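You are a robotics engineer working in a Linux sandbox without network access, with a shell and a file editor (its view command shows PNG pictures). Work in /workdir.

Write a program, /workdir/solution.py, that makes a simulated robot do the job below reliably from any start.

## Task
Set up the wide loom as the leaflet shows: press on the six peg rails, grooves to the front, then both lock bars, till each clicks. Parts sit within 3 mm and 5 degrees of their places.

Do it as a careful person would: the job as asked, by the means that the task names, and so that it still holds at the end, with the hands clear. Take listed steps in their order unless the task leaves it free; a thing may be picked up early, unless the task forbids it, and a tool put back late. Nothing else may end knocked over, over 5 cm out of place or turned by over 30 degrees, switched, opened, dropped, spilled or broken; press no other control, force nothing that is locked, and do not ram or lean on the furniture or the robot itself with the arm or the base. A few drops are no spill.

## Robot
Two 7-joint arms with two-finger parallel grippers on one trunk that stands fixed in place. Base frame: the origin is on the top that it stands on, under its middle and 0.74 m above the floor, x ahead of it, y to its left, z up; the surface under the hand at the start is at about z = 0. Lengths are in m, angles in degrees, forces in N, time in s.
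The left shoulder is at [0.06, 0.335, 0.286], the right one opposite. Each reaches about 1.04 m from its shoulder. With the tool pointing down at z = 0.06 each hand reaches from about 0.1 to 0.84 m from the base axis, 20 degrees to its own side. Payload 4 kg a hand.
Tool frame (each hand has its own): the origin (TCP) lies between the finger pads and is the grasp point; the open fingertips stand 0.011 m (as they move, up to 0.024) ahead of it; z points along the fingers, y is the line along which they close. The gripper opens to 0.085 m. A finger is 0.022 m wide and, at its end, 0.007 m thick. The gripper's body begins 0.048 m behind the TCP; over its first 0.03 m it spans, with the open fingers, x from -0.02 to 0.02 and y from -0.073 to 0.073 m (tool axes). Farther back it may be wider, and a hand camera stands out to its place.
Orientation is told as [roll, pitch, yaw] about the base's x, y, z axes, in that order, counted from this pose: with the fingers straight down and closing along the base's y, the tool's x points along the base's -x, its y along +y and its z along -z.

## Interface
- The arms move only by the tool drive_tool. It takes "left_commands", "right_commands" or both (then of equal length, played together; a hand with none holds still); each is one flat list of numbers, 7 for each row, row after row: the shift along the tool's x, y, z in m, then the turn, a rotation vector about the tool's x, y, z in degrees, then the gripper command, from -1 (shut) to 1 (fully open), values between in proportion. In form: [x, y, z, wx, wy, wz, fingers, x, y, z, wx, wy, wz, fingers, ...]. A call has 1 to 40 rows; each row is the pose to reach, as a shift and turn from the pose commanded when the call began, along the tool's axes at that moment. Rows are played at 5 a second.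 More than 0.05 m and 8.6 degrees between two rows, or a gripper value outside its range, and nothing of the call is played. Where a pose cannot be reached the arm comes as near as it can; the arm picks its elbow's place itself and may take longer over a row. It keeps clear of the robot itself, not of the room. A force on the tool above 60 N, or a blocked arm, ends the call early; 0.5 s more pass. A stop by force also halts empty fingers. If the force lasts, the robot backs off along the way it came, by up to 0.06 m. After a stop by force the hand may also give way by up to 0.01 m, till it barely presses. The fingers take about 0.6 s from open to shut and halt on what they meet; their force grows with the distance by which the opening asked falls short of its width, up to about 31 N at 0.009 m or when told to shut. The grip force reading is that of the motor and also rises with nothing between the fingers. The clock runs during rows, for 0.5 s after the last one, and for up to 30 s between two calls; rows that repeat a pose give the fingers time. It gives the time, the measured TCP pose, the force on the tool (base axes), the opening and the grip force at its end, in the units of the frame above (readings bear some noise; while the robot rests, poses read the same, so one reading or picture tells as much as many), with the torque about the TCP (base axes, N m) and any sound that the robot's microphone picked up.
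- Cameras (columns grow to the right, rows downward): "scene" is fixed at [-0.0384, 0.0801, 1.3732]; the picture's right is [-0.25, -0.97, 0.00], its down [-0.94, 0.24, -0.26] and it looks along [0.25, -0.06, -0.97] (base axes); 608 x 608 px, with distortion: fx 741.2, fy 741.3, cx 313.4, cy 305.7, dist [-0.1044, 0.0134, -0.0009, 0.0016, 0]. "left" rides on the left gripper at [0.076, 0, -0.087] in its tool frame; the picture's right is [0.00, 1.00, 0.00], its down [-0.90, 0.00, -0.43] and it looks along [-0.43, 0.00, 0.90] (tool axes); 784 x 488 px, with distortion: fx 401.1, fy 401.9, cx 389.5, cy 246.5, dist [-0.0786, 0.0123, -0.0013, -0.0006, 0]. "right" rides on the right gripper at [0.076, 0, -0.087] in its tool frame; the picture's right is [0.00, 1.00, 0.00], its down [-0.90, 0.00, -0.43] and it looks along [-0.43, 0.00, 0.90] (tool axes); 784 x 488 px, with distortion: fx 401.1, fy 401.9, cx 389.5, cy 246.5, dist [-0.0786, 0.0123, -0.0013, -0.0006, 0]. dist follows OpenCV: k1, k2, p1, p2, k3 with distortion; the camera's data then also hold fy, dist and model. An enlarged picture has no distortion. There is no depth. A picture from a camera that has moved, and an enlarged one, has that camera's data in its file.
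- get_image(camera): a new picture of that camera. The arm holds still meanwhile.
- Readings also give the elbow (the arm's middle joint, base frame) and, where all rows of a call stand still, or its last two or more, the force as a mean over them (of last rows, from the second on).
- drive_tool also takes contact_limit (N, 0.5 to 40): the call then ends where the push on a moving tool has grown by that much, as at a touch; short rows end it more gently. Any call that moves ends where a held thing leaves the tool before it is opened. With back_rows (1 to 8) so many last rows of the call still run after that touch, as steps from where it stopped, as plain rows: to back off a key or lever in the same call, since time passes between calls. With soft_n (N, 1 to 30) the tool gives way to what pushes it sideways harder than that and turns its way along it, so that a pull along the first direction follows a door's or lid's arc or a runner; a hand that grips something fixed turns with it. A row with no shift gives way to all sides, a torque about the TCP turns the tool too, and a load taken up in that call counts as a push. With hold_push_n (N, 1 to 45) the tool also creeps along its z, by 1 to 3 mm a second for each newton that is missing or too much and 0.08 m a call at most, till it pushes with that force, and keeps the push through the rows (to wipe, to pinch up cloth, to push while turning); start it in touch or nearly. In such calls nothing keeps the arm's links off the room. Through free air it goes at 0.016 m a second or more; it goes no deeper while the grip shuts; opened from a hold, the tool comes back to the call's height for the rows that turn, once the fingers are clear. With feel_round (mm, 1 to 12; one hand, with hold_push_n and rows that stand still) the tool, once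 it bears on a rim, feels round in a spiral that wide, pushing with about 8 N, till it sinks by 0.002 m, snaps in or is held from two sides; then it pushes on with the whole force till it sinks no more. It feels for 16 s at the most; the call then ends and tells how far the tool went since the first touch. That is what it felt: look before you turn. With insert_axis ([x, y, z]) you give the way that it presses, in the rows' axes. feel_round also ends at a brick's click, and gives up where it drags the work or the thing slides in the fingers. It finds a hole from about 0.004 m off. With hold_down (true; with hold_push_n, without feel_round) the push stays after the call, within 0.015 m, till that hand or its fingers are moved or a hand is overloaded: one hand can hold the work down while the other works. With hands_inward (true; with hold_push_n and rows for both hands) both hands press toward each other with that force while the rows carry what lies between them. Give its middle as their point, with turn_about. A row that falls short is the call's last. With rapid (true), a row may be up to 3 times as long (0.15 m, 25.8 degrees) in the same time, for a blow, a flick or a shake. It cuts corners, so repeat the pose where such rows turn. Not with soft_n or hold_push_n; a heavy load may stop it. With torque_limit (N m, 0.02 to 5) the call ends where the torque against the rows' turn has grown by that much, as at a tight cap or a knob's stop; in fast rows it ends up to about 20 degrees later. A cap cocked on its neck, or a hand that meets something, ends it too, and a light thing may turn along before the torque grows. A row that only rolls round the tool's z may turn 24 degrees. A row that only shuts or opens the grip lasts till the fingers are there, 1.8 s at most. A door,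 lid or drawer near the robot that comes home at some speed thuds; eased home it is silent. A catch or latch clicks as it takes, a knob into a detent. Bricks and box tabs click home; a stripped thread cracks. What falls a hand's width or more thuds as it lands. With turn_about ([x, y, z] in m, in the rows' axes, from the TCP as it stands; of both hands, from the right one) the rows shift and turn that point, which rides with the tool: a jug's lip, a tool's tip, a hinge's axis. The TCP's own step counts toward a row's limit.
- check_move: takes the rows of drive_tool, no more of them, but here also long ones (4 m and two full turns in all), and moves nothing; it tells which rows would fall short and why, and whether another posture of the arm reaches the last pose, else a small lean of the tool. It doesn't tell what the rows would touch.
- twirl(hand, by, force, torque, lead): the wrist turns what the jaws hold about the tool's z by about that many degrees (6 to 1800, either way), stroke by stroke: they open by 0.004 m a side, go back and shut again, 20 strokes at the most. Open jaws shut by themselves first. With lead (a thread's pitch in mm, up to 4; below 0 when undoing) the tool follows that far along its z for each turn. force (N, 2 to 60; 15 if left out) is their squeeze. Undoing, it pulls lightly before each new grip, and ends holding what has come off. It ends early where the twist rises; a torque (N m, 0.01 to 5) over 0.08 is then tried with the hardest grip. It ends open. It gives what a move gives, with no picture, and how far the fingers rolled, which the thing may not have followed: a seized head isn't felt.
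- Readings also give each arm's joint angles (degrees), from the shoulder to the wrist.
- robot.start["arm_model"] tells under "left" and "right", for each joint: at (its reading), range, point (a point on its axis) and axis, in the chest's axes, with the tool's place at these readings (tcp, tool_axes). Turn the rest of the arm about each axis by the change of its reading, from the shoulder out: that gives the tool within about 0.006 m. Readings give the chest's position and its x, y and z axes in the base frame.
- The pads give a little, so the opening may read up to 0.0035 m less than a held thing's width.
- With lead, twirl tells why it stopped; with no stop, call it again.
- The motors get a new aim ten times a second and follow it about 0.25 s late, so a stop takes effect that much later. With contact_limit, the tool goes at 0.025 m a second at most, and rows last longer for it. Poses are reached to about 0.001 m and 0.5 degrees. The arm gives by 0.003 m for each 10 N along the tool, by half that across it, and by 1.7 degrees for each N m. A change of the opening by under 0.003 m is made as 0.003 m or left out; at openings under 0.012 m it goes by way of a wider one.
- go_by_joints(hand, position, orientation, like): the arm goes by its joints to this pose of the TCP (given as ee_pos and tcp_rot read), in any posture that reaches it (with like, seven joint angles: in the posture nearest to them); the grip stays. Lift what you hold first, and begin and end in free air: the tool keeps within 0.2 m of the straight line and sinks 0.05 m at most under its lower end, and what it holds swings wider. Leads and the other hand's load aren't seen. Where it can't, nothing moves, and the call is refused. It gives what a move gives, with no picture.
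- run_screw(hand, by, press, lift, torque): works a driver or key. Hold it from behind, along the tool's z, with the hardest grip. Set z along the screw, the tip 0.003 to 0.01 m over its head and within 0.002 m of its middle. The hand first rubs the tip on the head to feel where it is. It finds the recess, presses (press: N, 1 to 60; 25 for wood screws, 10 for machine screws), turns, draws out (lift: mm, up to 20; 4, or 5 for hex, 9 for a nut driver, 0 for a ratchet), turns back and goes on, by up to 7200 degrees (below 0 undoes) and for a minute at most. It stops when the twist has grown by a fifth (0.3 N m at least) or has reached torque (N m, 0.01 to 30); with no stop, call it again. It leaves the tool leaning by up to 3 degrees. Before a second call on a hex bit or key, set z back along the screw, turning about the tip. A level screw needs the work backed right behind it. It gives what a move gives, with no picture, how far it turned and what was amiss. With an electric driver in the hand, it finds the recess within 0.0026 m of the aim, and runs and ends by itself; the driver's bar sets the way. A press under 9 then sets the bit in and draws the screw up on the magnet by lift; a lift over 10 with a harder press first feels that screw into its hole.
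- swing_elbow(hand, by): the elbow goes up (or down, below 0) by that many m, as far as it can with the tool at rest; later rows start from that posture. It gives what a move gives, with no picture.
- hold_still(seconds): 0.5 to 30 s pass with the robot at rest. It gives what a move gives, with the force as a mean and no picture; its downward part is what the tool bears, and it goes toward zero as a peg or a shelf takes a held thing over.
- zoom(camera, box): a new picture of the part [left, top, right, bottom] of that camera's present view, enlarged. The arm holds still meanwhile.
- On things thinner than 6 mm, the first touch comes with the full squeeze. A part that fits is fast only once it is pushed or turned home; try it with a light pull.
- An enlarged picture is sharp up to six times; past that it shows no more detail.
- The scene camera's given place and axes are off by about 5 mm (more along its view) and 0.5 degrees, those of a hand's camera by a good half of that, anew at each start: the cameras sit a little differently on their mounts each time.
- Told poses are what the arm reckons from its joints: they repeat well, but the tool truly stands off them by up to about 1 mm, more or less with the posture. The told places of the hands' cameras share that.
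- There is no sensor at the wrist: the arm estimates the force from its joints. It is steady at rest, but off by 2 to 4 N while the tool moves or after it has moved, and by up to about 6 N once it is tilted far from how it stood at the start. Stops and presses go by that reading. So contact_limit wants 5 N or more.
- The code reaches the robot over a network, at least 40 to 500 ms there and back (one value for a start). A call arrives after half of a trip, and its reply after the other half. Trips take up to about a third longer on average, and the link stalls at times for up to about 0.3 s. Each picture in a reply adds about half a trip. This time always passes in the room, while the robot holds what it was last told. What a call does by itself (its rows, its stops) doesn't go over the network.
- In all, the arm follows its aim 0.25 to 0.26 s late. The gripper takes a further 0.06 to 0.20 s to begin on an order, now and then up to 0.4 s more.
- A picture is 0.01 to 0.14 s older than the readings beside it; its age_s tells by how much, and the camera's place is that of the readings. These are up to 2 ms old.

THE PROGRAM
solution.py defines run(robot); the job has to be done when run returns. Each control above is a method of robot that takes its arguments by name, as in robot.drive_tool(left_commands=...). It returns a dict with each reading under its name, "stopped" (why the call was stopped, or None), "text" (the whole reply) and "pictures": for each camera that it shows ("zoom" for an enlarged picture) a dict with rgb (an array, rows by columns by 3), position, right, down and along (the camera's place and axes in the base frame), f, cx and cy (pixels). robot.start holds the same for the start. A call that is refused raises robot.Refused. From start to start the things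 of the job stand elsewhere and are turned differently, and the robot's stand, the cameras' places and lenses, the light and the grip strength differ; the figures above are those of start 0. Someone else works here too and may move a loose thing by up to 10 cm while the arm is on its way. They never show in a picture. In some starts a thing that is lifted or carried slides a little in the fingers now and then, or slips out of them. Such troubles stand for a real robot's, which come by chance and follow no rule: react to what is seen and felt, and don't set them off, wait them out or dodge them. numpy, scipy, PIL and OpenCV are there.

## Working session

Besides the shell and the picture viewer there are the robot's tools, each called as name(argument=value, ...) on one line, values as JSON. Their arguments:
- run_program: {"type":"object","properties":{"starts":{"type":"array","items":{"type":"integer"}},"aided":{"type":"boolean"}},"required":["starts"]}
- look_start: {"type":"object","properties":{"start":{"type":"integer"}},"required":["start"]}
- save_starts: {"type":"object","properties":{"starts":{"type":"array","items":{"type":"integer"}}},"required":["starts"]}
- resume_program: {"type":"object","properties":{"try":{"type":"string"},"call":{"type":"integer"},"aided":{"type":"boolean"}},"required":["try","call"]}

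Start 0 reads:
clock: 0.0
left_ee_pos: [0.5222, 0.15, 0.2416]
left_tcp_rot: [-0.1, 0.0, 0.0]
left_ft_force: [0.0, 0.0, 0.0]
left_ft_torque: [0.0, 0.0, 0.0]
left_gripper_width: 0.0851
left_finger_force: 0.0
left_joint angles: [-3.3, 34.6, -42.3, 80.1, 23.4, 74.1, 139.8]
left_elbow: [0.295, 0.3512, 0.6349]
right_ee_pos: [0.4865, -0.2419, 0.271]
right_tcp_rot: [0.0, -0.1, 0.0]
right_ft_force: [0.0, 0.0, 0.0]
right_ft_torque: [0.0, 0.0, 0.0]
right_gripper_width: 0.0851
right_finger_force: 0.1
right_joint angles: [-25.7, 30.1, -58.8, 88.6, 26.3, 76.1, 143.9]
right_elbow: [0.2419, -0.427, 0.6529]
chest position: [-0.0001, -0.0, 0.2858]
chest axes: [[1.0, 0.0004, 0.0], [-0.0004, 1.0, 0.0], [0.0, 0.0, 1.0]]
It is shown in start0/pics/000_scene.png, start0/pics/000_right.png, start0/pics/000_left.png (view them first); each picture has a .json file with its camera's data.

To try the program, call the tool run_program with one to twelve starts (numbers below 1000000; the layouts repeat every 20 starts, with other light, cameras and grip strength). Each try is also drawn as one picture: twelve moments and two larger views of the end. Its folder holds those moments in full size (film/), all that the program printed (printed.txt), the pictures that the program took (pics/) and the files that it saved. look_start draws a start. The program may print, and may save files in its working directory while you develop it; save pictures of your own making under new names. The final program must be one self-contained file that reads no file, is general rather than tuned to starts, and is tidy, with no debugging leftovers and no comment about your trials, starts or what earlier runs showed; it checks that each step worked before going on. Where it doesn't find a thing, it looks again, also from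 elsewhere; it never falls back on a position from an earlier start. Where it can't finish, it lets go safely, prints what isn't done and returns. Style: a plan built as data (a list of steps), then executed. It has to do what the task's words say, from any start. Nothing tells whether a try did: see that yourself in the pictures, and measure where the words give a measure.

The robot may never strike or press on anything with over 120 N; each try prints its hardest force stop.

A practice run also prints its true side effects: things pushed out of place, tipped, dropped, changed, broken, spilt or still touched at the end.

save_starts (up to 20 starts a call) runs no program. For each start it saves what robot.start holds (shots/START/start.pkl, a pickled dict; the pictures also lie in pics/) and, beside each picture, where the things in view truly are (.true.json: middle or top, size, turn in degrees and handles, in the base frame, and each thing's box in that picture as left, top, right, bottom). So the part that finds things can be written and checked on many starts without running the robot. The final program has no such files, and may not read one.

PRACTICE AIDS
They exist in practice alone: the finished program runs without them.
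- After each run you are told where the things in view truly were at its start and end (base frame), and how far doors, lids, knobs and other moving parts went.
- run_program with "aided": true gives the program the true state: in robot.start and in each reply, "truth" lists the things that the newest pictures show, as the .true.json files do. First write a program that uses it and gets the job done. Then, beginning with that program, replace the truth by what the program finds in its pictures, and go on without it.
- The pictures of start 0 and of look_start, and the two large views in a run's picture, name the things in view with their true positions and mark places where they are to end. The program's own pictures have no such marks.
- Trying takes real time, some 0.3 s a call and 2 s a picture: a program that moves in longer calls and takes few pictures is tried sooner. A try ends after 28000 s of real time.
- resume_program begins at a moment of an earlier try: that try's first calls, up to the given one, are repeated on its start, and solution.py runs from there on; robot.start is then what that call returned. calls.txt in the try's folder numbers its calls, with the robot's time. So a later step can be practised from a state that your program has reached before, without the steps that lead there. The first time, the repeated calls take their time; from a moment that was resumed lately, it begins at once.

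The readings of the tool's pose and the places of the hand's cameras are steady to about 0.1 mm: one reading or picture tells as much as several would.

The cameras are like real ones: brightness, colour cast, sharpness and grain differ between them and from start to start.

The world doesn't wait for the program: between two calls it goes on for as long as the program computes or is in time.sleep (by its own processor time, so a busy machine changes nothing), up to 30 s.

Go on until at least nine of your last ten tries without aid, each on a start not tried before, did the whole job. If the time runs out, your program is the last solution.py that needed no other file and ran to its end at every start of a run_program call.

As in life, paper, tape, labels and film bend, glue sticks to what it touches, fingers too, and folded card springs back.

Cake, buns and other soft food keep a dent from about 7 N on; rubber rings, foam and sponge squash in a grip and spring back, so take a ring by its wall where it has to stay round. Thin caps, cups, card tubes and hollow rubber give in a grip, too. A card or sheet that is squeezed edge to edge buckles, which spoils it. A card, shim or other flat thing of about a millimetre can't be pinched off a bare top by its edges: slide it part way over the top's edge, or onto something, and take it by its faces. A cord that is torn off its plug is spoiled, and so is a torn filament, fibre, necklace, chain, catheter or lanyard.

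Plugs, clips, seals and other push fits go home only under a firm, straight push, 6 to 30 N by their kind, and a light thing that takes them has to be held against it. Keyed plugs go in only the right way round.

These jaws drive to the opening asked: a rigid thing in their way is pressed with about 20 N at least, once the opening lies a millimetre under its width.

```bash
cd /workdir; ls -laR . | head -50; cat start0/pics/*.json; nproc; python3 -c "import cv2, scipy, numpy; print(cv2.__version__, scipy.__version__, numpy.__version__)"
```

```text
.:
total 16
drwxr-xr-x  4 agent agent 4096 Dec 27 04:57 .
drwxr-xr-x 22 root  root  4096 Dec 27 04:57 ..
drwxr-xr-x  2 agent agent 4096 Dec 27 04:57 pics
drwxr-xr-x  3 agent agent 4096 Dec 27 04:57 start0

./pics:
total 8
drwxr-xr-x 2 agent agent 4096 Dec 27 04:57 .
drwxr-xr-x 4 agent agent 4096 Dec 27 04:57 ..

./start0:
total 12
drwxr-xr-x 3 agent agent 4096 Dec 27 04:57 .
drwxr-xr-x 4 agent agent 4096 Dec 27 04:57 ..
drwxr-xr-x 2 agent agent 4096 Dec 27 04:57 pics

./start0/pics:
total 1520
drwxr-xr-x 2 agent agent   4096 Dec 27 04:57 .
drwxr-xr-x 3 agent agent   4096 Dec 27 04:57 ..
-rw-r--r-- 1 agent agent    274 Jan  1  1970 000_left.json
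-rw-r--r-- 1 agent agent 573942 Jan  1  1970 000_left.png
-rw-r--r-- 1 agent agent    275 Jan  1  1970 000_right.json
-rw-r--r-- 1 agent agent 446703 Jan  1  1970 000_right.png
-rw-r--r-- 1 agent agent    279 Jan  1  1970 000_scene.json
-rw-r--r-- 1 agent agent 506684 Jan  1  1970 000_scene.png
{"position": [0.4451, 0.1516, 0.3283], "right": [-0.0015, 1.0, -0.0008], "down": [0.9025, 0.0017, 0.4306], "along": [0.4306, -0.0, -0.9025], "f": 401.1, "cx": 389.5, "cy": 246.5, "fy": 401.9, "dist": [-0.0786, 0.0123, -0.0013, -0.0006, 0], "model": "radial", "age_s": 0.021}{"position": [0.4104, -0.2422, 0.3569], "right": [-0.0018, 1.0, 0.0002], "down": [0.9019, 0.0015, 0.4319], "along": [0.4319, 0.001, -0.9019], "f": 401.1, "cx": 389.5, "cy": 246.5, "fy": 401.9, "dist": [-0.0786, 0.0123, -0.0013, -0.0006, 0], "model": "radial", "age_s": 0.031}{"position": [-0.0384, 0.0801, 1.3732], "right": [-0.2474, -0.9689, 0.0], "down": [-0.9356, 0.2389, -0.2599], "along": [0.2518, -0.0643, -0.9656], "f": 741.2, "cx": 313.4, "cy": 305.7, "fy": 741.3, "dist": [-0.1044, 0.0134, -0.0009, 0.0016, 0], "model": "radial", "age_s": 0.048}2
4.12.0 1.16.1 2.3.5
```

View /workdir/start0/pics/000_scene.png

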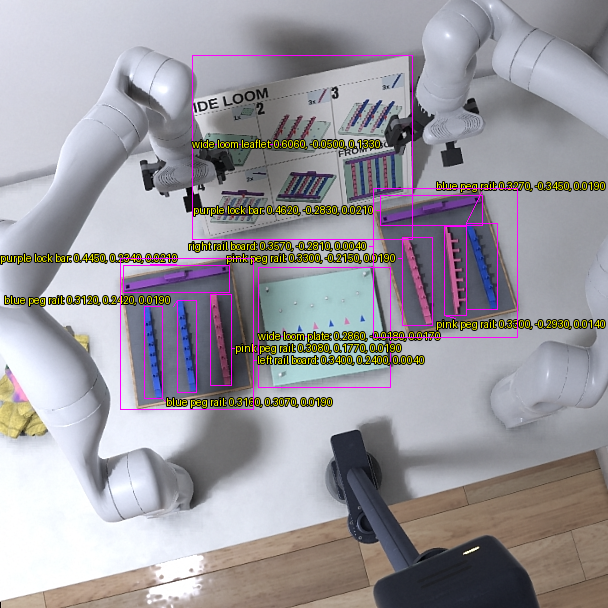

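View /workdir/start0/pics/000_right.png

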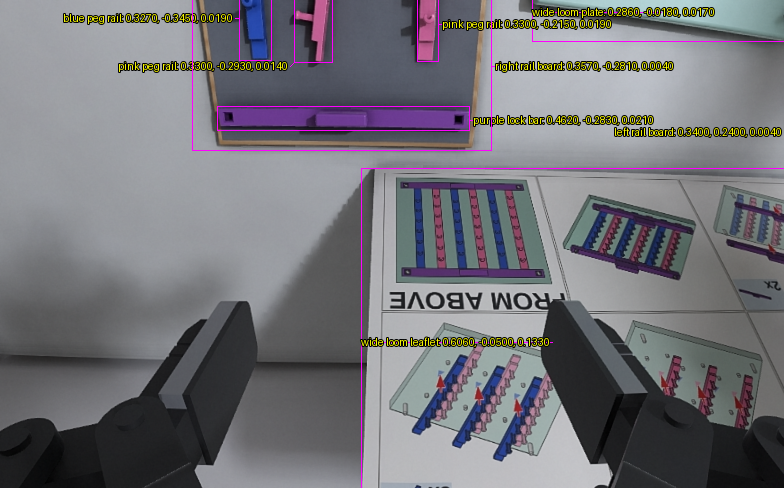

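View /workdir/start0/pics/000_left.png

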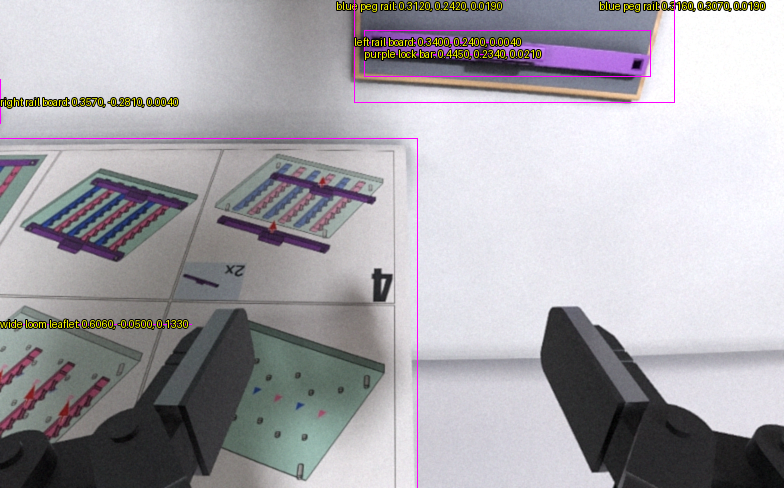

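save_starts(starts=[0,1,2,3,4,5,6,7,8,9,10,11,12,13,14,15,16,17,18,19])

```text
shots/0: start.pkl, pics/000_scene.true.json, pics/000_right.true.json, pics/000_left.true.json
shots/1: start.pkl, pics/000_scene.true.json, pics/000_right.true.json, pics/000_left.true.json
shots/2: start.pkl, pics/000_scene.true.json, pics/000_right.true.json, pics/000_left.true.json
shots/3: start.pkl, pics/000_scene.true.json, pics/000_right.true.json, pics/000_left.true.json
shots/4: start.pkl, pics/000_scene.true.json, pics/000_right.true.json, pics/000_left.true.json
shots/5: start.pkl, pics/000_scene.true.json, pics/000_right.true.json, pics/000_left.true.json
shots/6: start.pkl, pics/000_scene.true.json, pics/000_right.true.json, pics/000_left.true.json
shots/7: start.pkl, pics/000_scene.true.json, pics/000_right.true.json, pics/000_left.true.json
shots/8: start.pkl, pics/000_scene.true.json, pics/000_right.true.json, pics/000_left.true.json
shots/9: start.pkl, pics/000_scene.true.json, pics/000_right.true.json, pics/000_left.true.json
shots/10: start.pkl, pics/000_scene.true.json, pics/000_right.true.json, pics/000_left.true.json
shots/11: start.pkl, pics/000_scene.true.json, pics/000_right.true.json, pics/000_left.true.json
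shots/12: start.pkl, pics/000_scene.true.json, pics/000_right.true.json, pics/000_left.true.json
shots/13: start.pkl, pics/000_scene.true.json, pics/000_right.true.json, pics/000_left.true.json
shots/14: start.pkl, pics/000_scene.true.json, pics/000_right.true.json, pics/000_left.true.json
shots/15: start.pkl, pics/000_scene.true.json, pics/000_right.true.json, pics/000_left.true.json
shots/16: start.pkl, pics/000_scene.true.json, pics/000_right.true.json, pics/000_left.true.json
shots/17: start.pkl, pics/000_scene.true.json, pics/000_right.true.json, pics/000_left.true.json
shots/18: start.pkl, pics/000_scene.true.json, pics/000_right.true.json, pics/000_left.true.json
shots/19: start.pkl, pics/000_scene.true.json, pics/000_right.true.json, pics/000_left.true.json
```

```bash
cd /workdir; ls -R shots/0; cat shots/0/pics/000_scene.true.json; python3 -c "
import pickle
s=pickle.load(open('shots/0/start.pkl','rb'))
for k,v in s.items():
    if k=='pictures':
        for c,p in v.items(): print(c,{a:(b if a!='rgb' else b.shape) for a,b in p.items()})
    else: print(k,':',v)
"
```

```text
shots/0:
pics
start.pkl

shots/0/pics:
000_left.json
000_left.png
000_left.true.json
000_right.json
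000_right.png
000_right.true.json
000_scene.json
000_scene.png
000_scene.true.json
{"time_s": 0.0, "things": [{"name": "wide loom plate", "centre": [0.286, -0.018, 0.017], "size": [0.22, 0.2, 0.033], "yaw": -95.0, "tilt": 0, "foot_top_z": [0.0, 0.033], "box": [258, 267, 390, 387]}, {"name": "pink peg rail", "centre": [0.308, 0.177, 0.019], "size": [0.012, 0.178, 0.023], "yaw": -93.0, "tilt": 0, "foot_top_z": [0.008, 0.031], "box": [210, 294, 231, 385]}, {"name": "blue peg rail", "centre": [0.316, 0.307, 0.019], "size": [0.012, 0.178, 0.023], "yaw": -93.0, "tilt": 0, "foot_top_z": [0.008, 0.031], "box": [144, 306, 162, 398]}, {"name": "pink peg rail", "centre": [0.33, -0.293, 0.014], "size": [0.012, 0.178, 0.023], "yaw": -100.0, "tilt": 90, "foot_top_z": [0.008, 0.02], "box": [444, 226, 466, 315]}, {"name": "blue peg rail", "centre": [0.312, 0.242, 0.019], "size": [0.012, 0.178, 0.023], "yaw": -93.0, "tilt": 0, "foot_top_z": [0.008, 0.031], "box": [177, 300, 196, 392]}, {"name": "pink peg rail", "centre": [0.33, -0.215, 0.019], "size": [0.012, 0.178, 0.023], "yaw": -91.0, "tilt": 0, "foot_top_z": [0.008, 0.031], "box": [402, 237, 432, 325]}, {"name": "blue peg rail", "centre": [0.327, -0.345, 0.019], "size": [0.012, 0.178, 0.023], "yaw": -91.0, "tilt": 0, "foot_top_z": [0.008, 0.031], "box": [466, 223, 497, 309]}, {"name": "purple lock bar", "centre": [0.445, 0.234, 0.021], "size": [0.204, 0.014, 0.026], "yaw": -93.0, "tilt": 0, "foot_top_z": [0.008, 0.034], "box": [123, 265, 229, 292]}, {"name": "purple lock bar", "centre": [0.462, -0.283, 0.021], "size": [0.204, 0.014, 0.026], "yaw": -91.0, "tilt": 0, "foot_top_z": [0.008, 0.034], "box": [380, 195, 482, 225]}, {"name": "wide loom leaflet", "centre": [0.606, -0.05, 0.133], "size": [0.42, 0.193, 0.265], "yaw": -91.0, "tilt":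 0, "foot_top_z": [0.0, 0.265], "box": [192, 55, 412, 239]}, {"name": "right rail board", "centre": [0.357, -0.281, 0.004], "size": [0.22, 0.26, 0.008], "yaw": -91.0, "tilt": 0, "foot_top_z": [0.0, 0.008], "box": [373, 188, 517, 337]}, {"name": "left rail board", "centre": [0.34, 0.24, 0.004], "size": [0.22, 0.26, 0.008], "yaw": -93.0, "tilt": 0, "foot_top_z": [0.0, 0.008], "box": [120, 258, 253, 409]}]}stopped : None
text : clock: 0.0
left_ee_pos: [0.5222, 0.15, 0.2416]
left_tcp_rot: [-0.1, 0.0, 0.0]
left_ft_force: [0.0, 0.0, 0.0]
left_ft_torque: [0.0, 0.0, 0.0]
left_gripper_width: 0.0851
left_finger_force: 0.0
left_joint angles: [-3.3, 34.6, -42.3, 80.1, 23.4, 74.1, 139.8]
left_elbow: [0.295, 0.3512, 0.6349]
right_ee_pos: [0.4865, -0.2419, 0.271]
right_tcp_rot: [0.0, -0.1, 0.0]
right_ft_force: [0.0, 0.0, 0.0]
right_ft_torque: [0.0, 0.0, 0.0]
right_gripper_width: 0.0851
right_finger_force: 0.1
right_joint angles: [-25.7, 30.1, -58.8, 88.6, 26.3, 76.1, 143.9]
right_elbow: [0.2419, -0.427, 0.6529]
chest position: [-0.0001, -0.0, 0.2858]
chest axes: [[1.0, 0.0004, 0.0], [-0.0004, 1.0, 0.0], [0.0, 0.0, 1.0]]
clock : 0.0
left_ee_pos : [0.5222, 0.15, 0.2416]
left_tcp_rot : [-0.1, 0.0, 0.0]
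left_ft_force : [0.0, 0.0, 0.0]
left_ft_torque : [0.0, 0.0, 0.0]
left_gripper_width : 0.0851
left_finger_force : 0.0
left_joint angles : [-3.3, 34.6, -42.3, 80.1, 23.4, 74.1, 139.8]
left_elbow : [0.295, 0.3512, 0.6349]
right_ee_pos : [0.4865, -0.2419, 0.271]
right_tcp_rot : [0.0, -0.1, 0.0]
right_ft_force : [0.0, 0.0, 0.0]
right_ft_torque : [0.0, 0.0, 0.0]
right_gripper_width : 0.0851
right_finger_force : 0.1
right_joint angles : [-25.7, 30.1, -58.8, 88.6, 26.3, 76.1, 143.9]
right_elbow : [0.2419, -0.427, 0.6529]
chest position : [-0.0001, -0.0, 0.2858]
chest axes : [[1.0, 0.0004, 0.0], [-0.0004, 1.0, 0.0], [0.0, 0.0, 1.0]]
scene {'position': array([-0.0384,  0.0801,  1.3732]), 'right': array([-0.2474, -0.9689,  0.    ]), 'down': array([-0.9356,  0.2389, -0.2599]), 'along': array([ 0.2518, -0.0643, -0.9656]), 'f': 741.2, 'cx': 313.4, 'cy': 305.7, 'fy': 741.3, 'dist': array([-0.1044,  0.0134, -0.0009,  0.0016,  0.    ]), 'model': 'radial', 'age_s': 0.048, 'rgb': (608, 608, 3)}
right {'position': array([ 0.4104, -0.2422,  0.3569]), 'right': array([-1.8e-03,  1.0e+00,  2.0e-04]), 'down': array([0.9019, 0.0015, 0.4319]), 'along': array([ 0.4319,  0.001 , -0.9019]), 'f': 401.1, 'cx': 389.5, 'cy': 246.5, 'fy': 401.9, 'dist': array([-0.0786,  0.0123, -0.0013, -0.0006,  0.    ]), 'model': 'radial', 'age_s': 0.031, 'rgb': (488, 784, 3)}
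left {'position': array([0.4451, 0.1516, 0.3283]), 'right': array([-1.5e-03,  1.0e+00, -8.0e-04]), 'down': array([0.9025, 0.0017, 0.4306]), 'along': array([ 0.4306, -0.    , -0.9025]), 'f': 401.1, 'cx': 389.5, 'cy': 246.5, 'fy': 401.9, 'dist': array([-0.0786,  0.0123, -0.0013, -0.0006,  0.    ]), 'model': 'radial', 'age_s': 0.021, 'rgb': (488, 784, 3)}
arm_model : {'left': {'at': [-3.33, 34.62, -42.32, 80.13, 23.4, 74.1, 139.77], 'range': [[-175.0, 175.0], [-126.0, 126.0], [-175.0, 175.0], [2.0, 145.0], [-175.0, 175.0], [-117.0, 117.0], [-175.0, 175.0]], 'point': [[0.06, 0.33, -0.1283], [0.0597, 0.3354, 0.0], [0.1786, 0.3487, 0.1732], [0.2947, 0.3507, 0.3487], [0.4445, 0.2162, 0.2943], [0.5221, 0.1502, 0.2654], [0.5221, 0.1499, 0.098]], 'axis': [[0.0, 0.0, -1.0], [-0.0581, 0.9983, 0.0], [0.5671, 0.033, 0.823], [0.5102, 0.7703, -0.3825], [0.7342, -0.6217, -0.2729], [0.6462, 0.7632, -0.0004], [0.0006, -0.001, -1.0]], 'slides': [False, False, False, False, False, False, False], 'tcp': [0.5222, 0.1498, -0.0441], 'tool_axes': [[-1.0, 0.0004, -0.0006], [0.0004, 1.0, -0.001], [0.0006, -0.001, -1.0]]}, 'right': {'at': [-25.65, 30.09, -58.83, 88.58, 26.28, 76.14, 143.92], 'range': [[-175.0, 175.0], [-126.0, 126.0], [-175.0, 175.0], [2.0, 145.0], [-175.0, 175.0], [-117.0, 117.0], [-175.0, 175.0]], 'point': [[0.06, -0.33, -0.1283], [0.0577, -0.3348, 0.0], [0.15, -0.3863, 0.1821], [0.2423, -0.4269, 0.3668], [0.4031, -0.3027, 0.3199], [0.4861, -0.242, 0.2947], [0.4864, -0.2419, 0.1273]], 'axis': [[0.0, 0.0, 1.0], [0.4329, 0.9014, 0.0], [-0.452, 0.2171, -0.8652], [-0.4432, 0.7871, 0.429], [-0.7851, -0.5718, 0.238], [-0.589, 0.8081, -0.0012], [-0.002, 0.0001, 1.0]], 'slides': [False, False, False, False, False, False, False], 'tcp': [0.4866, -0.2419, -0.0148], 'tool_axes': [[-1.0, -0.0001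, -0.002], [-0.0001, 1.0, 0.0], [0.002, -0.0001, -1.0]]}}
```

```bash
cd /workdir; mkdir -p v; python3 -c "
import pickle, numpy as np, cv2
ims=[pickle.load(open(f'shots/{i}/start.pkl','rb'))['pictures']['scene']['rgb'] for i in range(20)]
for k in range(4):
    g=ims[k*6:k*6+6]
    while len(g)<6: g.append(np.zeros_like(ims[0]))
    g=[cv2.resize(x,(608,608)) for x in g]
    cv2.imwrite(f'v/sc{k}.png',np.vstack([np.hstack(g[:3]),np.hstack(g[3:])])[:,:,::-1])
print([i.shape for i in ims])
"
```

```text
[(608, 608, 3), (608, 608, 3), (608, 608, 3), (608, 608, 3), (608, 608, 3), (608, 608, 3), (608, 608, 3), (608, 608, 3), (608, 608, 3), (608, 608, 3), (608, 608, 3), (608, 608, 3), (608, 608, 3), (608, 608, 3), (608, 608, 3), (608, 608, 3), (608, 608, 3), (608, 608, 3), (608, 608, 3), (608, 608, 3)]
```

View /workdir/v/sc0.png

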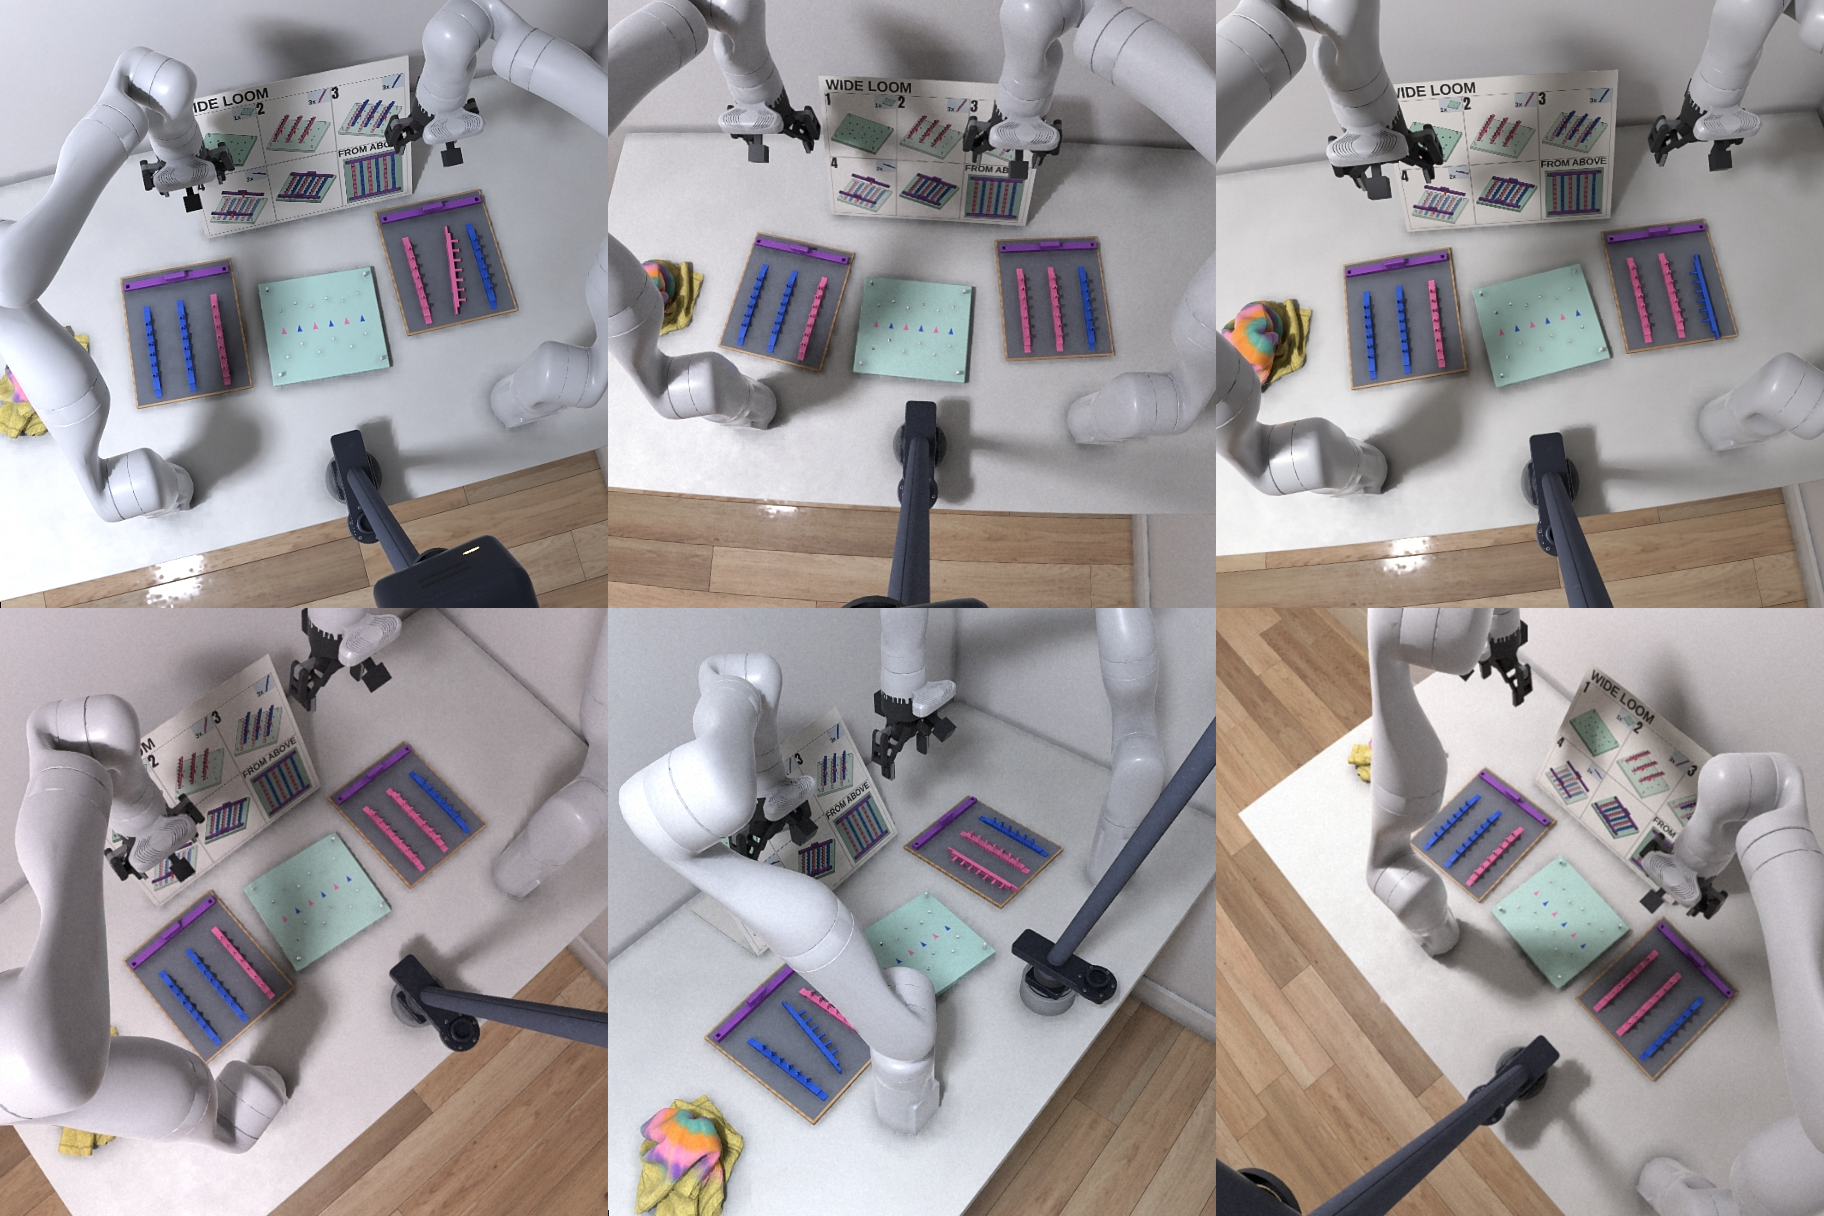

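View /workdir/v/sc1.png

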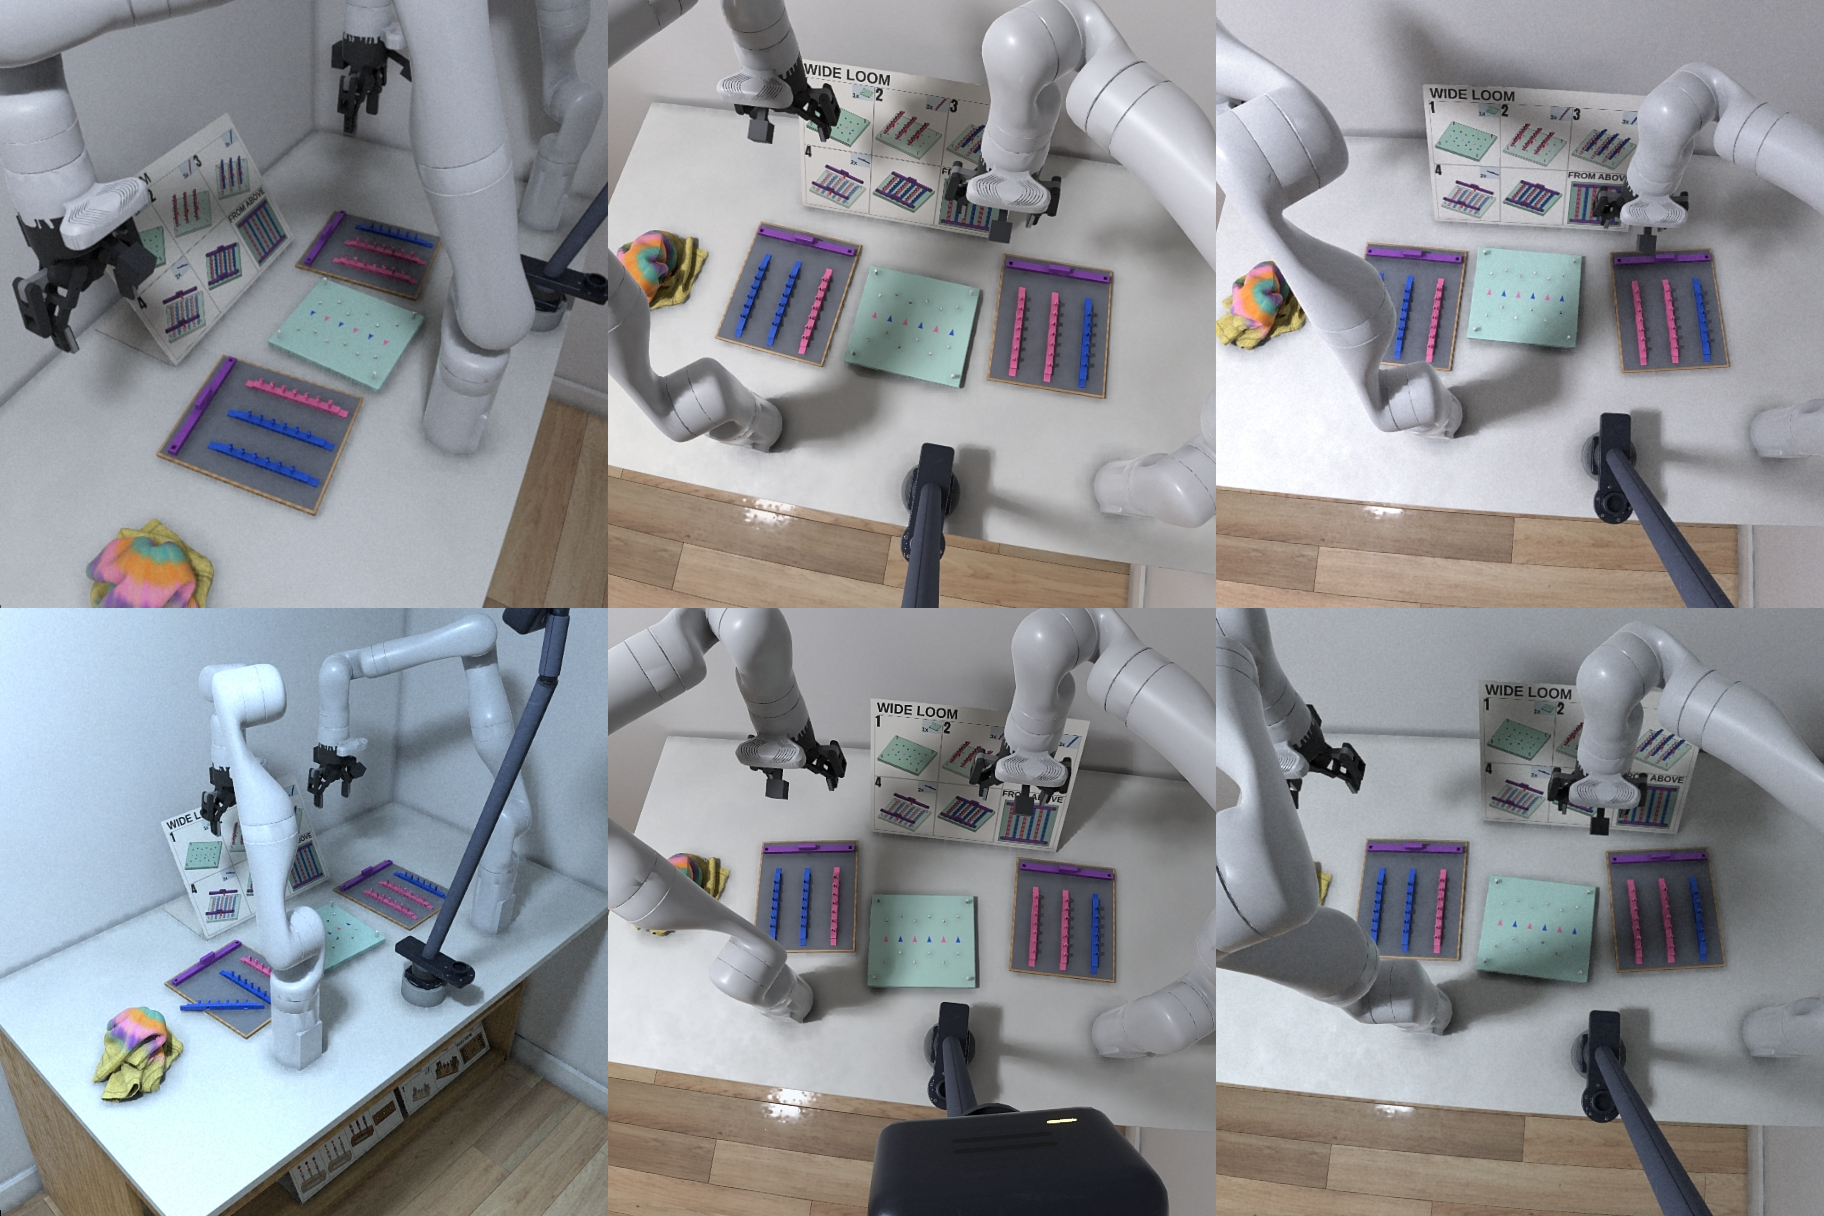

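```bash
cd /workdir; python3 -c "
import json,pickle
for i in range(20):
    t=json.load(open(f'shots/{i}/pics/000_scene.true.json'))['things']
    s=pickle.load(open(f'shots/{i}/start.pkl','rb'))
    print('==',i,s['left_ee_pos'],s['right_ee_pos'],s['chest position'],s['pictures']['scene']['position'])
    print('; '.join('%s %.3f %.3f y%d%s'%(x['name'].replace('peg rail','').replace('purple lock ','').replace('wide loom ','').replace(' rail board','B'),x['centre'][0],x['centre'][1],x['yaw'],' T%d'%x['tilt'] if x['tilt'] else '') for x in t))
"
```

```text
== 0 [0.5222, 0.15, 0.2416] [0.4865, -0.2419, 0.271] [-0.0001, -0.0, 0.2858] [-0.0384  0.0801  1.3732]
plate 0.286 -0.018 y-95; pink  0.308 0.177 y-93; blue  0.316 0.307 y-93; pink  0.330 -0.293 y-100 T90; blue  0.312 0.242 y-93; pink  0.330 -0.215 y-91; blue  0.327 -0.345 y-91; bar 0.445 0.234 y-93; bar 0.462 -0.283 y-91; leaflet 0.606 -0.050 y-91; rightB 0.357 -0.281 y-91; leftB 0.340 0.240 y-93
== 1 [0.4795, 0.2569, 0.2629] [0.4436, -0.1234, 0.2977] [0.0, -0.0, 0.2859] [-2.5300e-02  8.0000e-04  1.0431e+00]Traceback (most recent call last):
  File "<string>", line 7, in <module>
    print('; '.join('%s %.3f %.3f y%d%s'%(x['name'].replace('peg rail','').replace('purple lock ','').replace('wide loom ','').replace(' rail board','B'),x['centre'][0],x['centre'][1],x['yaw'],' T%d'%x['tilt'] if x['tilt'] else '') for x in t))
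          ~~~~~~~~~^^^^^^^^^^^^^^^^^^^^^^^^^^^^^^^^^^^^^^^^^^^^^^^^^^^^^^^^^^^^^^^^^^^^^^^^^^^^^^^^^^^^^^^^^^^^^^^^^^^^^^^^^^^^^^^^^^^^^^^^^^^^^^^^^^^^^^^^^^^^^^^^^^^^^^^^^^^^^^^^^^^^^^^^^^^^^^^^^^^^^^^^^^^^^^^^^^^^^^^^^^^^^^^^^^^^^^^^^^^^^^^^
  File "<string>", line 7, in <genexpr>
    print('; '.join('%s %.3f %.3f y%d%s'%(x['name'].replace('peg rail','').replace('purple lock ','').replace('wide loom ','').replace(' rail board','B'),x['centre'][0],x['centre'][1],x['yaw'],' T%d'%x['tilt'] if x['tilt'] else '') for x in t))
                                                                                                                                                                                        ~^^^^^^^
KeyError: 'yaw'
```

```bash
cd /workdir; python3 -c "
import json,pickle
for i in range(20):
    T={}
    for c in ['scene','left','right']:
        for x in json.load(open(f'shots/{i}/pics/000_{c}.true.json'))['things']:
            if 'yaw' in x: T[(x['name'],tuple(x['centre']))]=x
            elif i==1: print(x)
    t=sorted(T.values(),key=lambda x:(x['name'][-4:],x['centre'][1]))
    s=pickle.load(open(f'shots/{i}/start.pkl','rb'))
    print('==',i,s['left_ee_pos'],s['right_ee_pos'],s['pictures']['scene']['position'])
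    print('; '.join('%s %.3f %.3f y%d%s'%(x['name'].replace(' peg rail','').replace('purple lock ','').replace('wide loom ','').replace(' rail board','B'),x['centre'][0],x['centre'][1],x['yaw'],' T%d'%x['tilt'] if x['tilt'] else '') for x in t))
"
```

```text
== 0 [0.5222, 0.15, 0.2416] [0.4865, -0.2419, 0.271] [-0.0384  0.0801  1.3732]
bar 0.462 -0.283 y-91; bar 0.445 0.234 y-93; leaflet 0.606 -0.050 y-91; plate 0.286 -0.018 y-95; rightB 0.357 -0.281 y-91; leftB 0.340 0.240 y-93; blue 0.327 -0.345 y-91; pink 0.330 -0.293 y-100 T90; pink 0.330 -0.215 y-91; pink 0.308 0.177 y-93; blue 0.312 0.242 y-93; blue 0.316 0.307 y-93
{'name': 'yellow tie-dyed t-shirt', 'centre': [0.256, 0.571, 0.034], 'corners': [[0.16, 0.629, 0.036], [0.326, 0.473, 0.004], [0.355, 0.517, 0.007], [0.206, 0.685, 0.011]], 'top_z': 0.117, 'own_corners': [[0.336, 0.579, 0.002], [0.264, 0.568, 0.001], [0.207, 0.669, 0.001], [0.311, 0.495, 0.001]], 'lies_open': 0.2, 'neck': [0.168, 0.595, 0.008], 'box': [33, 259, 96, 336]}
{'name': 'yellow tie-dyed t-shirt', 'centre': [0.256, 0.571, 0.034], 'corners': [[0.16, 0.629, 0.036], [0.326, 0.473, 0.004], [0.355, 0.517, 0.007], [0.206, 0.685, 0.011]], 'top_z': 0.117, 'own_corners': [[0.336, 0.579, 0.002], [0.264, 0.568, 0.001], [0.207, 0.669, 0.001], [0.311, 0.495, 0.001]], 'lies_open': 0.2, 'neck': [0.168, 0.595, 0.008], 'box': [711, -9, 789, 10]}
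{'name': 'yellow tie-dyed t-shirt', 'centre': [0.256, 0.571, 0.034], 'corners': [[0.16, 0.629, 0.036], [0.326, 0.473, 0.004], [0.355, 0.517, 0.007], [0.206, 0.685, 0.011]], 'top_z': 0.117, 'own_corners': [[0.336, 0.579, 0.002], [0.264, 0.568, 0.001], [0.207, 0.669, 0.001], [0.311, 0.495, 0.001]], 'lies_open': 0.2, 'neck': [0.168, 0.595, 0.008]}
== 1 [0.4795, 0.2569, 0.2629] [0.4436, -0.1234, 0.2977] [-2.5300e-02  8.0000e-04  1.0431e+00]
bar 0.414 -0.253 y-85; bar 0.385 0.266 y-101; leaflet 0.567 0.000 y-91; plate 0.228 0.022 y-93; rightB 0.310 -0.262 y-85; leftB 0.282 0.286 y-101; blue 0.287 -0.329 y-85; pink 0.282 -0.264 y-85; pink 0.276 -0.199 y-85; pink 0.242 0.227 y-101; blue 0.254 0.291 y-101; blue 0.267 0.355 y-101
== 2 [0.4258, 0.1736, 0.3419] [0.4635, -0.2841, 0.2629] [-0.0379  0.0314  1.009 ]
bar 0.452 -0.281 y-89; bar 0.448 0.247 y-87; leaflet 0.610 0.009 y-93; plate 0.292 -0.021 y-82; rightB 0.347 -0.283 y-89; leftB 0.343 0.242 y-87; blue 0.307 -0.341 y91 T90; pink 0.319 -0.284 y-89; pink 0.317 -0.219 y-89; pink 0.318 0.175 y-87; blue 0.315 0.240 y-87; blue 0.311 0.305 y-87
== 3 [0.4135, 0.2007, 0.2731] [0.4368, -0.144, 0.347] [0.0487 0.2259 1.0237]
bar 0.407 -0.250 y-90; bar 0.398 0.277 y-88; leaflet 0.557 0.062 y-90; plate 0.274 0.019 y-96; rightB 0.302 -0.250 y-90; leftB 0.293 0.274 y-88; blue 0.274 -0.315 y-90; pink 0.274 -0.250 y-90; pink 0.274 -0.185 y-90; pink 0.267 0.208 y-88; blue 0.265 0.273 y-88; blue 0.263 0.338 y-88
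== 4 [0.3987, 0.2287, 0.2851] [0.3714, -0.0597, 0.3058] [-0.2984  0.7237  1.1106]
bar 0.408 -0.231 y-93; bar 0.388 0.343 y-89; leaflet 0.565 0.064 y-89; plate 0.240 0.076 y-101; rightB 0.303 -0.226 y-93; leftB 0.283 0.341 y-89; blue 0.272 -0.290 y-93; pink 0.275 -0.225 y-93; pink 0.265 -0.156 y88 T90; pink 0.257 0.275 y-89; blue 0.262 0.327 y-102 T90; blue 0.254 0.405 y-89
== 5 [0.4418, 0.5386, 0.2632] [0.3736, 0.0432, 0.2606] [ 0.0134 -0.0104  1.0256]
bar 0.412 -0.075 y-90; bar 0.388 0.457 y-83; leaflet 0.558 0.253 y-88; plate 0.268 0.176 y-93; rightB 0.307 -0.074 y-90; leftB 0.283 0.445 y-83; blue 0.278 -0.139 y-90; pink 0.279 -0.074 y-90; pink 0.279 -0.009 y-90; pink 0.264 0.377 y-83; blue 0.256 0.441 y-83; blue 0.248 0.506 y-83
== 6 [0.414, 0.6191, 0.3391] [0.3749, 0.0304, 0.3251] [0.0155 0.8845 0.7575]
bar 0.459 -0.013 y-85; bar 0.428 0.480 y-83; leaflet 0.620 0.225 y-90; plate 0.297 0.219 y-2; rightB 0.355 -0.021 y-85; leftB 0.324 0.468 y-83; blue 0.332 -0.088 y-85; pink 0.327 -0.023 y-85; pink 0.322 0.041 y-85; pink 0.304 0.400 y-83; blue 0.296 0.464 y-83; blue 0.289 0.529 y-83
== 7 [0.4622, 0.2869, 0.3408] [0.3751, -0.0263, 0.3333] [-0.0126  0.015   1.0098]
bar 0.450 -0.180 y-90; bar 0.430 0.326 y-95; leaflet 0.605 0.143 y-91; plate 0.296 0.082 y-94; rightB 0.345 -0.180 y-90; leftB 0.325 0.335 y-95; blue 0.317 -0.245 y-90; pink 0.317 -0.180 y-90; pink 0.317 -0.115 y-90; pink 0.292 0.272 y-95; blue 0.297 0.337 y-95; blue 0.303 0.402 y-95
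== 8 [0.4422, 0.6037, 0.3251] [0.3763, -0.0016, 0.2489] [-0.0266  0.1462  1.072 ]
bar 0.410 -0.108 y-84; bar 0.385 0.419 y-92; leaflet 0.570 0.175 y-90; plate 0.312 0.176 y-92; rightB 0.306 -0.120 y-84; leftB 0.280 0.422 y-92; blue 0.286 -0.188 y-84; pink 0.278 -0.123 y-84; pink 0.271 -0.058 y-84; pink 0.250 0.358 y-92; blue 0.252 0.423 y-92; blue 0.254 0.488 y-92
== 9 [0.4254, 0.1752, 0.3154] [0.4373, -0.1426, 0.2714] [-0.727   1.0585  1.0666]
bar 0.410 -0.258 y-88; bar 0.396 0.292 y-85; leaflet 0.572 0.024 y-90; plate 0.287 0.024 y-94; rightB 0.305 -0.262 y-88; leftB 0.291 0.283 y-85; blue 0.279 -0.328 y-88; pink 0.277 -0.263 y-88; pink 0.274 -0.198 y-88; pink 0.269 0.215 y-85; blue 0.263 0.280 y-85; blue 0.259 0.357 y-35 T90
== 10 [0.3618, 0.2844, 0.3434] [0.3722, -0.0532, 0.341] [-0.0867  0.0383  1.0508]
bar 0.402 -0.222 y-91; bar 0.394 0.351 y-83; leaflet 0.550 0.010 y-91; plate 0.213 0.077 y-84; rightB 0.297 -0.221 y-91; leftB 0.290 0.338 y-83; blue 0.269 -0.285 y-91; pink 0.269 -0.220 y-91; pink 0.270 -0.155 y-91; pink 0.270 0.270 y-83; blue 0.262 0.335 y-83; blue 0.254 0.399 y-83
== 11 [0.357, 0.4629, 0.3414] [0.3729, 0.0513, 0.2802] [-0.0304  0.1255  1.033 ]
bar 0.408 -0.116 y-83; bar 0.395 0.399 y-88; leaflet 0.568 0.054 y-91; plate 0.241 0.130 y-93; rightB 0.303 -0.128 y-83; leftB 0.290 0.396 y-88; blue 0.283 -0.196 y-83; pink 0.276 -0.131 y-83; pink 0.268 -0.066 y-83; pink 0.264 0.330 y-88; blue 0.262 0.395 y-88; blue 0.259 0.460 y-88
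== 12 [0.5324, 0.4561, 0.2731] [0.3715, -0.0582, 0.3047] [0.0563 0.1357 1.0622]
bar 0.472 -0.213 y-87; bar 0.439 0.357 y-84; leaflet 0.620 0.075 y-90; plate 0.305 0.073 y-84; rightB 0.367 -0.219 y-87; leftB 0.335 0.346 y-84; blue 0.341 -0.256 y-85 T90; pink 0.339 -0.221 y-87; pink 0.335 -0.156 y-87; pink 0.337 0.300 y91 T90; blue 0.307 0.343 y-84
== 13 [0.4215, 0.1839, 0.2555] [0.4224, -0.1816, 0.3454] [-0.105   1.1571  0.4762]
bar 0.414 -0.225 y-82; bar 0.407 0.269 y-89; leaflet 0.570 0.025 y-90; plate 0.311 0.023 y2; rightB 0.310 -0.239 y-82; leftB 0.302 0.267 y-89; blue 0.292 -0.307 y-82; pink 0.283 -0.243 y-82; pink 0.269 -0.164 y-93 T90; pink 0.276 0.201 y-89; blue 0.274 0.266 y-89; blue 0.273 0.331 y-89
== 14 [0.4875, 0.2408, 0.2703] [0.4422, -0.1249, 0.253] [ 0.015  -0.1193  1.0289]
bar 0.405 -0.245 y-88; bar 0.373 0.280 y-90; leaflet 0.556 0.043 y-92; plate 0.246 0.019 y-82; rightB 0.300 -0.249 y-88; leftB 0.268 0.280 y-90; blue 0.274 -0.314 y-88; pink 0.272 -0.249 y-88; pink 0.270 -0.184 y-88; pink 0.240 0.215 y-90; blue 0.240 0.280 y-90; blue 0.239 0.345 y-90
== 15 [0.4394, 0.4154, 0.2961] [0.3724, 0.0546, 0.3108] [-0.0559 -0.2657  0.8528]
bar 0.450 -0.080 y-90; bar 0.459 0.436 y-87; leaflet 0.616 0.176 y-89; plate 0.371 0.174 y97; rightB 0.345 -0.080 y-90; leftB 0.354 0.430 y-87; blue 0.317 -0.145 y-90; pink 0.317 -0.080 y-90; pink 0.317 -0.015 y-90; pink 0.330 0.364 y-87; blue 0.326 0.429 y-87; blue 0.323 0.494 y-87
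== 16 [0.4028, 0.4821, 0.3367] [0.3762, 0.0122, 0.3434] [0.0373 0.1159 1.0538]
bar 0.463 -0.108 y-81; bar 0.428 0.427 y-93; leaflet 0.596 0.237 y-93; plate 0.326 0.162 y-179; rightB 0.359 -0.124 y-81; leftB 0.323 0.433 y-93; blue 0.341 -0.192 y-81; pink 0.332 -0.128 y-81; pink 0.322 -0.064 y-81; pink 0.291 0.370 y-93; blue 0.295 0.434 y-93; blue 0.299 0.499 y-93
== 17 [0.439, 0.1367, 0.3248] [0.412, -0.2036, 0.3469] [0.0861 0.0013 1.0705]
bar 0.460 -0.290 y-92; bar 0.445 0.241 y-89; leaflet 0.605 -0.010 y-89; plate 0.260 -0.024 y167; rightB 0.355 -0.286 y-92; leftB 0.340 0.240 y-89; blue 0.325 -0.350 y-92; pink 0.327 -0.285 y-92; pink 0.330 -0.220 y-92; pink 0.313 0.174 y-89; blue 0.312 0.239 y-89; blue 0.311 0.304 y-89
== 18 [0.4176, 0.3481, 0.2824] [0.4582, -0.0346, 0.2437] [ 0.0043 -0.0296  1.0267]
bar 0.480 -0.164 y-92; bar 0.433 0.364 y-93; leaflet 0.620 0.125 y-90; plate 0.310 0.116 y-95; rightB 0.375 -0.161 y-92; leftB 0.328 0.370 y-93; blue 0.346 -0.225 y-92; pink 0.347 -0.160 y-92; pink 0.349 -0.095 y-92; pink 0.296 0.307 y-93; blue 0.300 0.372 y-93; blue 0.304 0.437 y-93
== 19 [0.4564, 0.2954, 0.2964] [0.4467, -0.1083, 0.275] [-0.0285 -0.0252  0.9836]
bar 0.463 -0.158 y-85; bar 0.447 0.322 y-92; leaflet 0.617 0.078 y-91; plate 0.313 0.085 y-90; rightB 0.358 -0.166 y-85; leftB 0.342 0.326 y-92; blue 0.336 -0.234 y-85; pink 0.330 -0.169 y-85; pink 0.312 -0.105 y-61 T90; pink 0.312 0.262 y-92; blue 0.314 0.327 y-92; blue 0.316 0.392 y-92
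```

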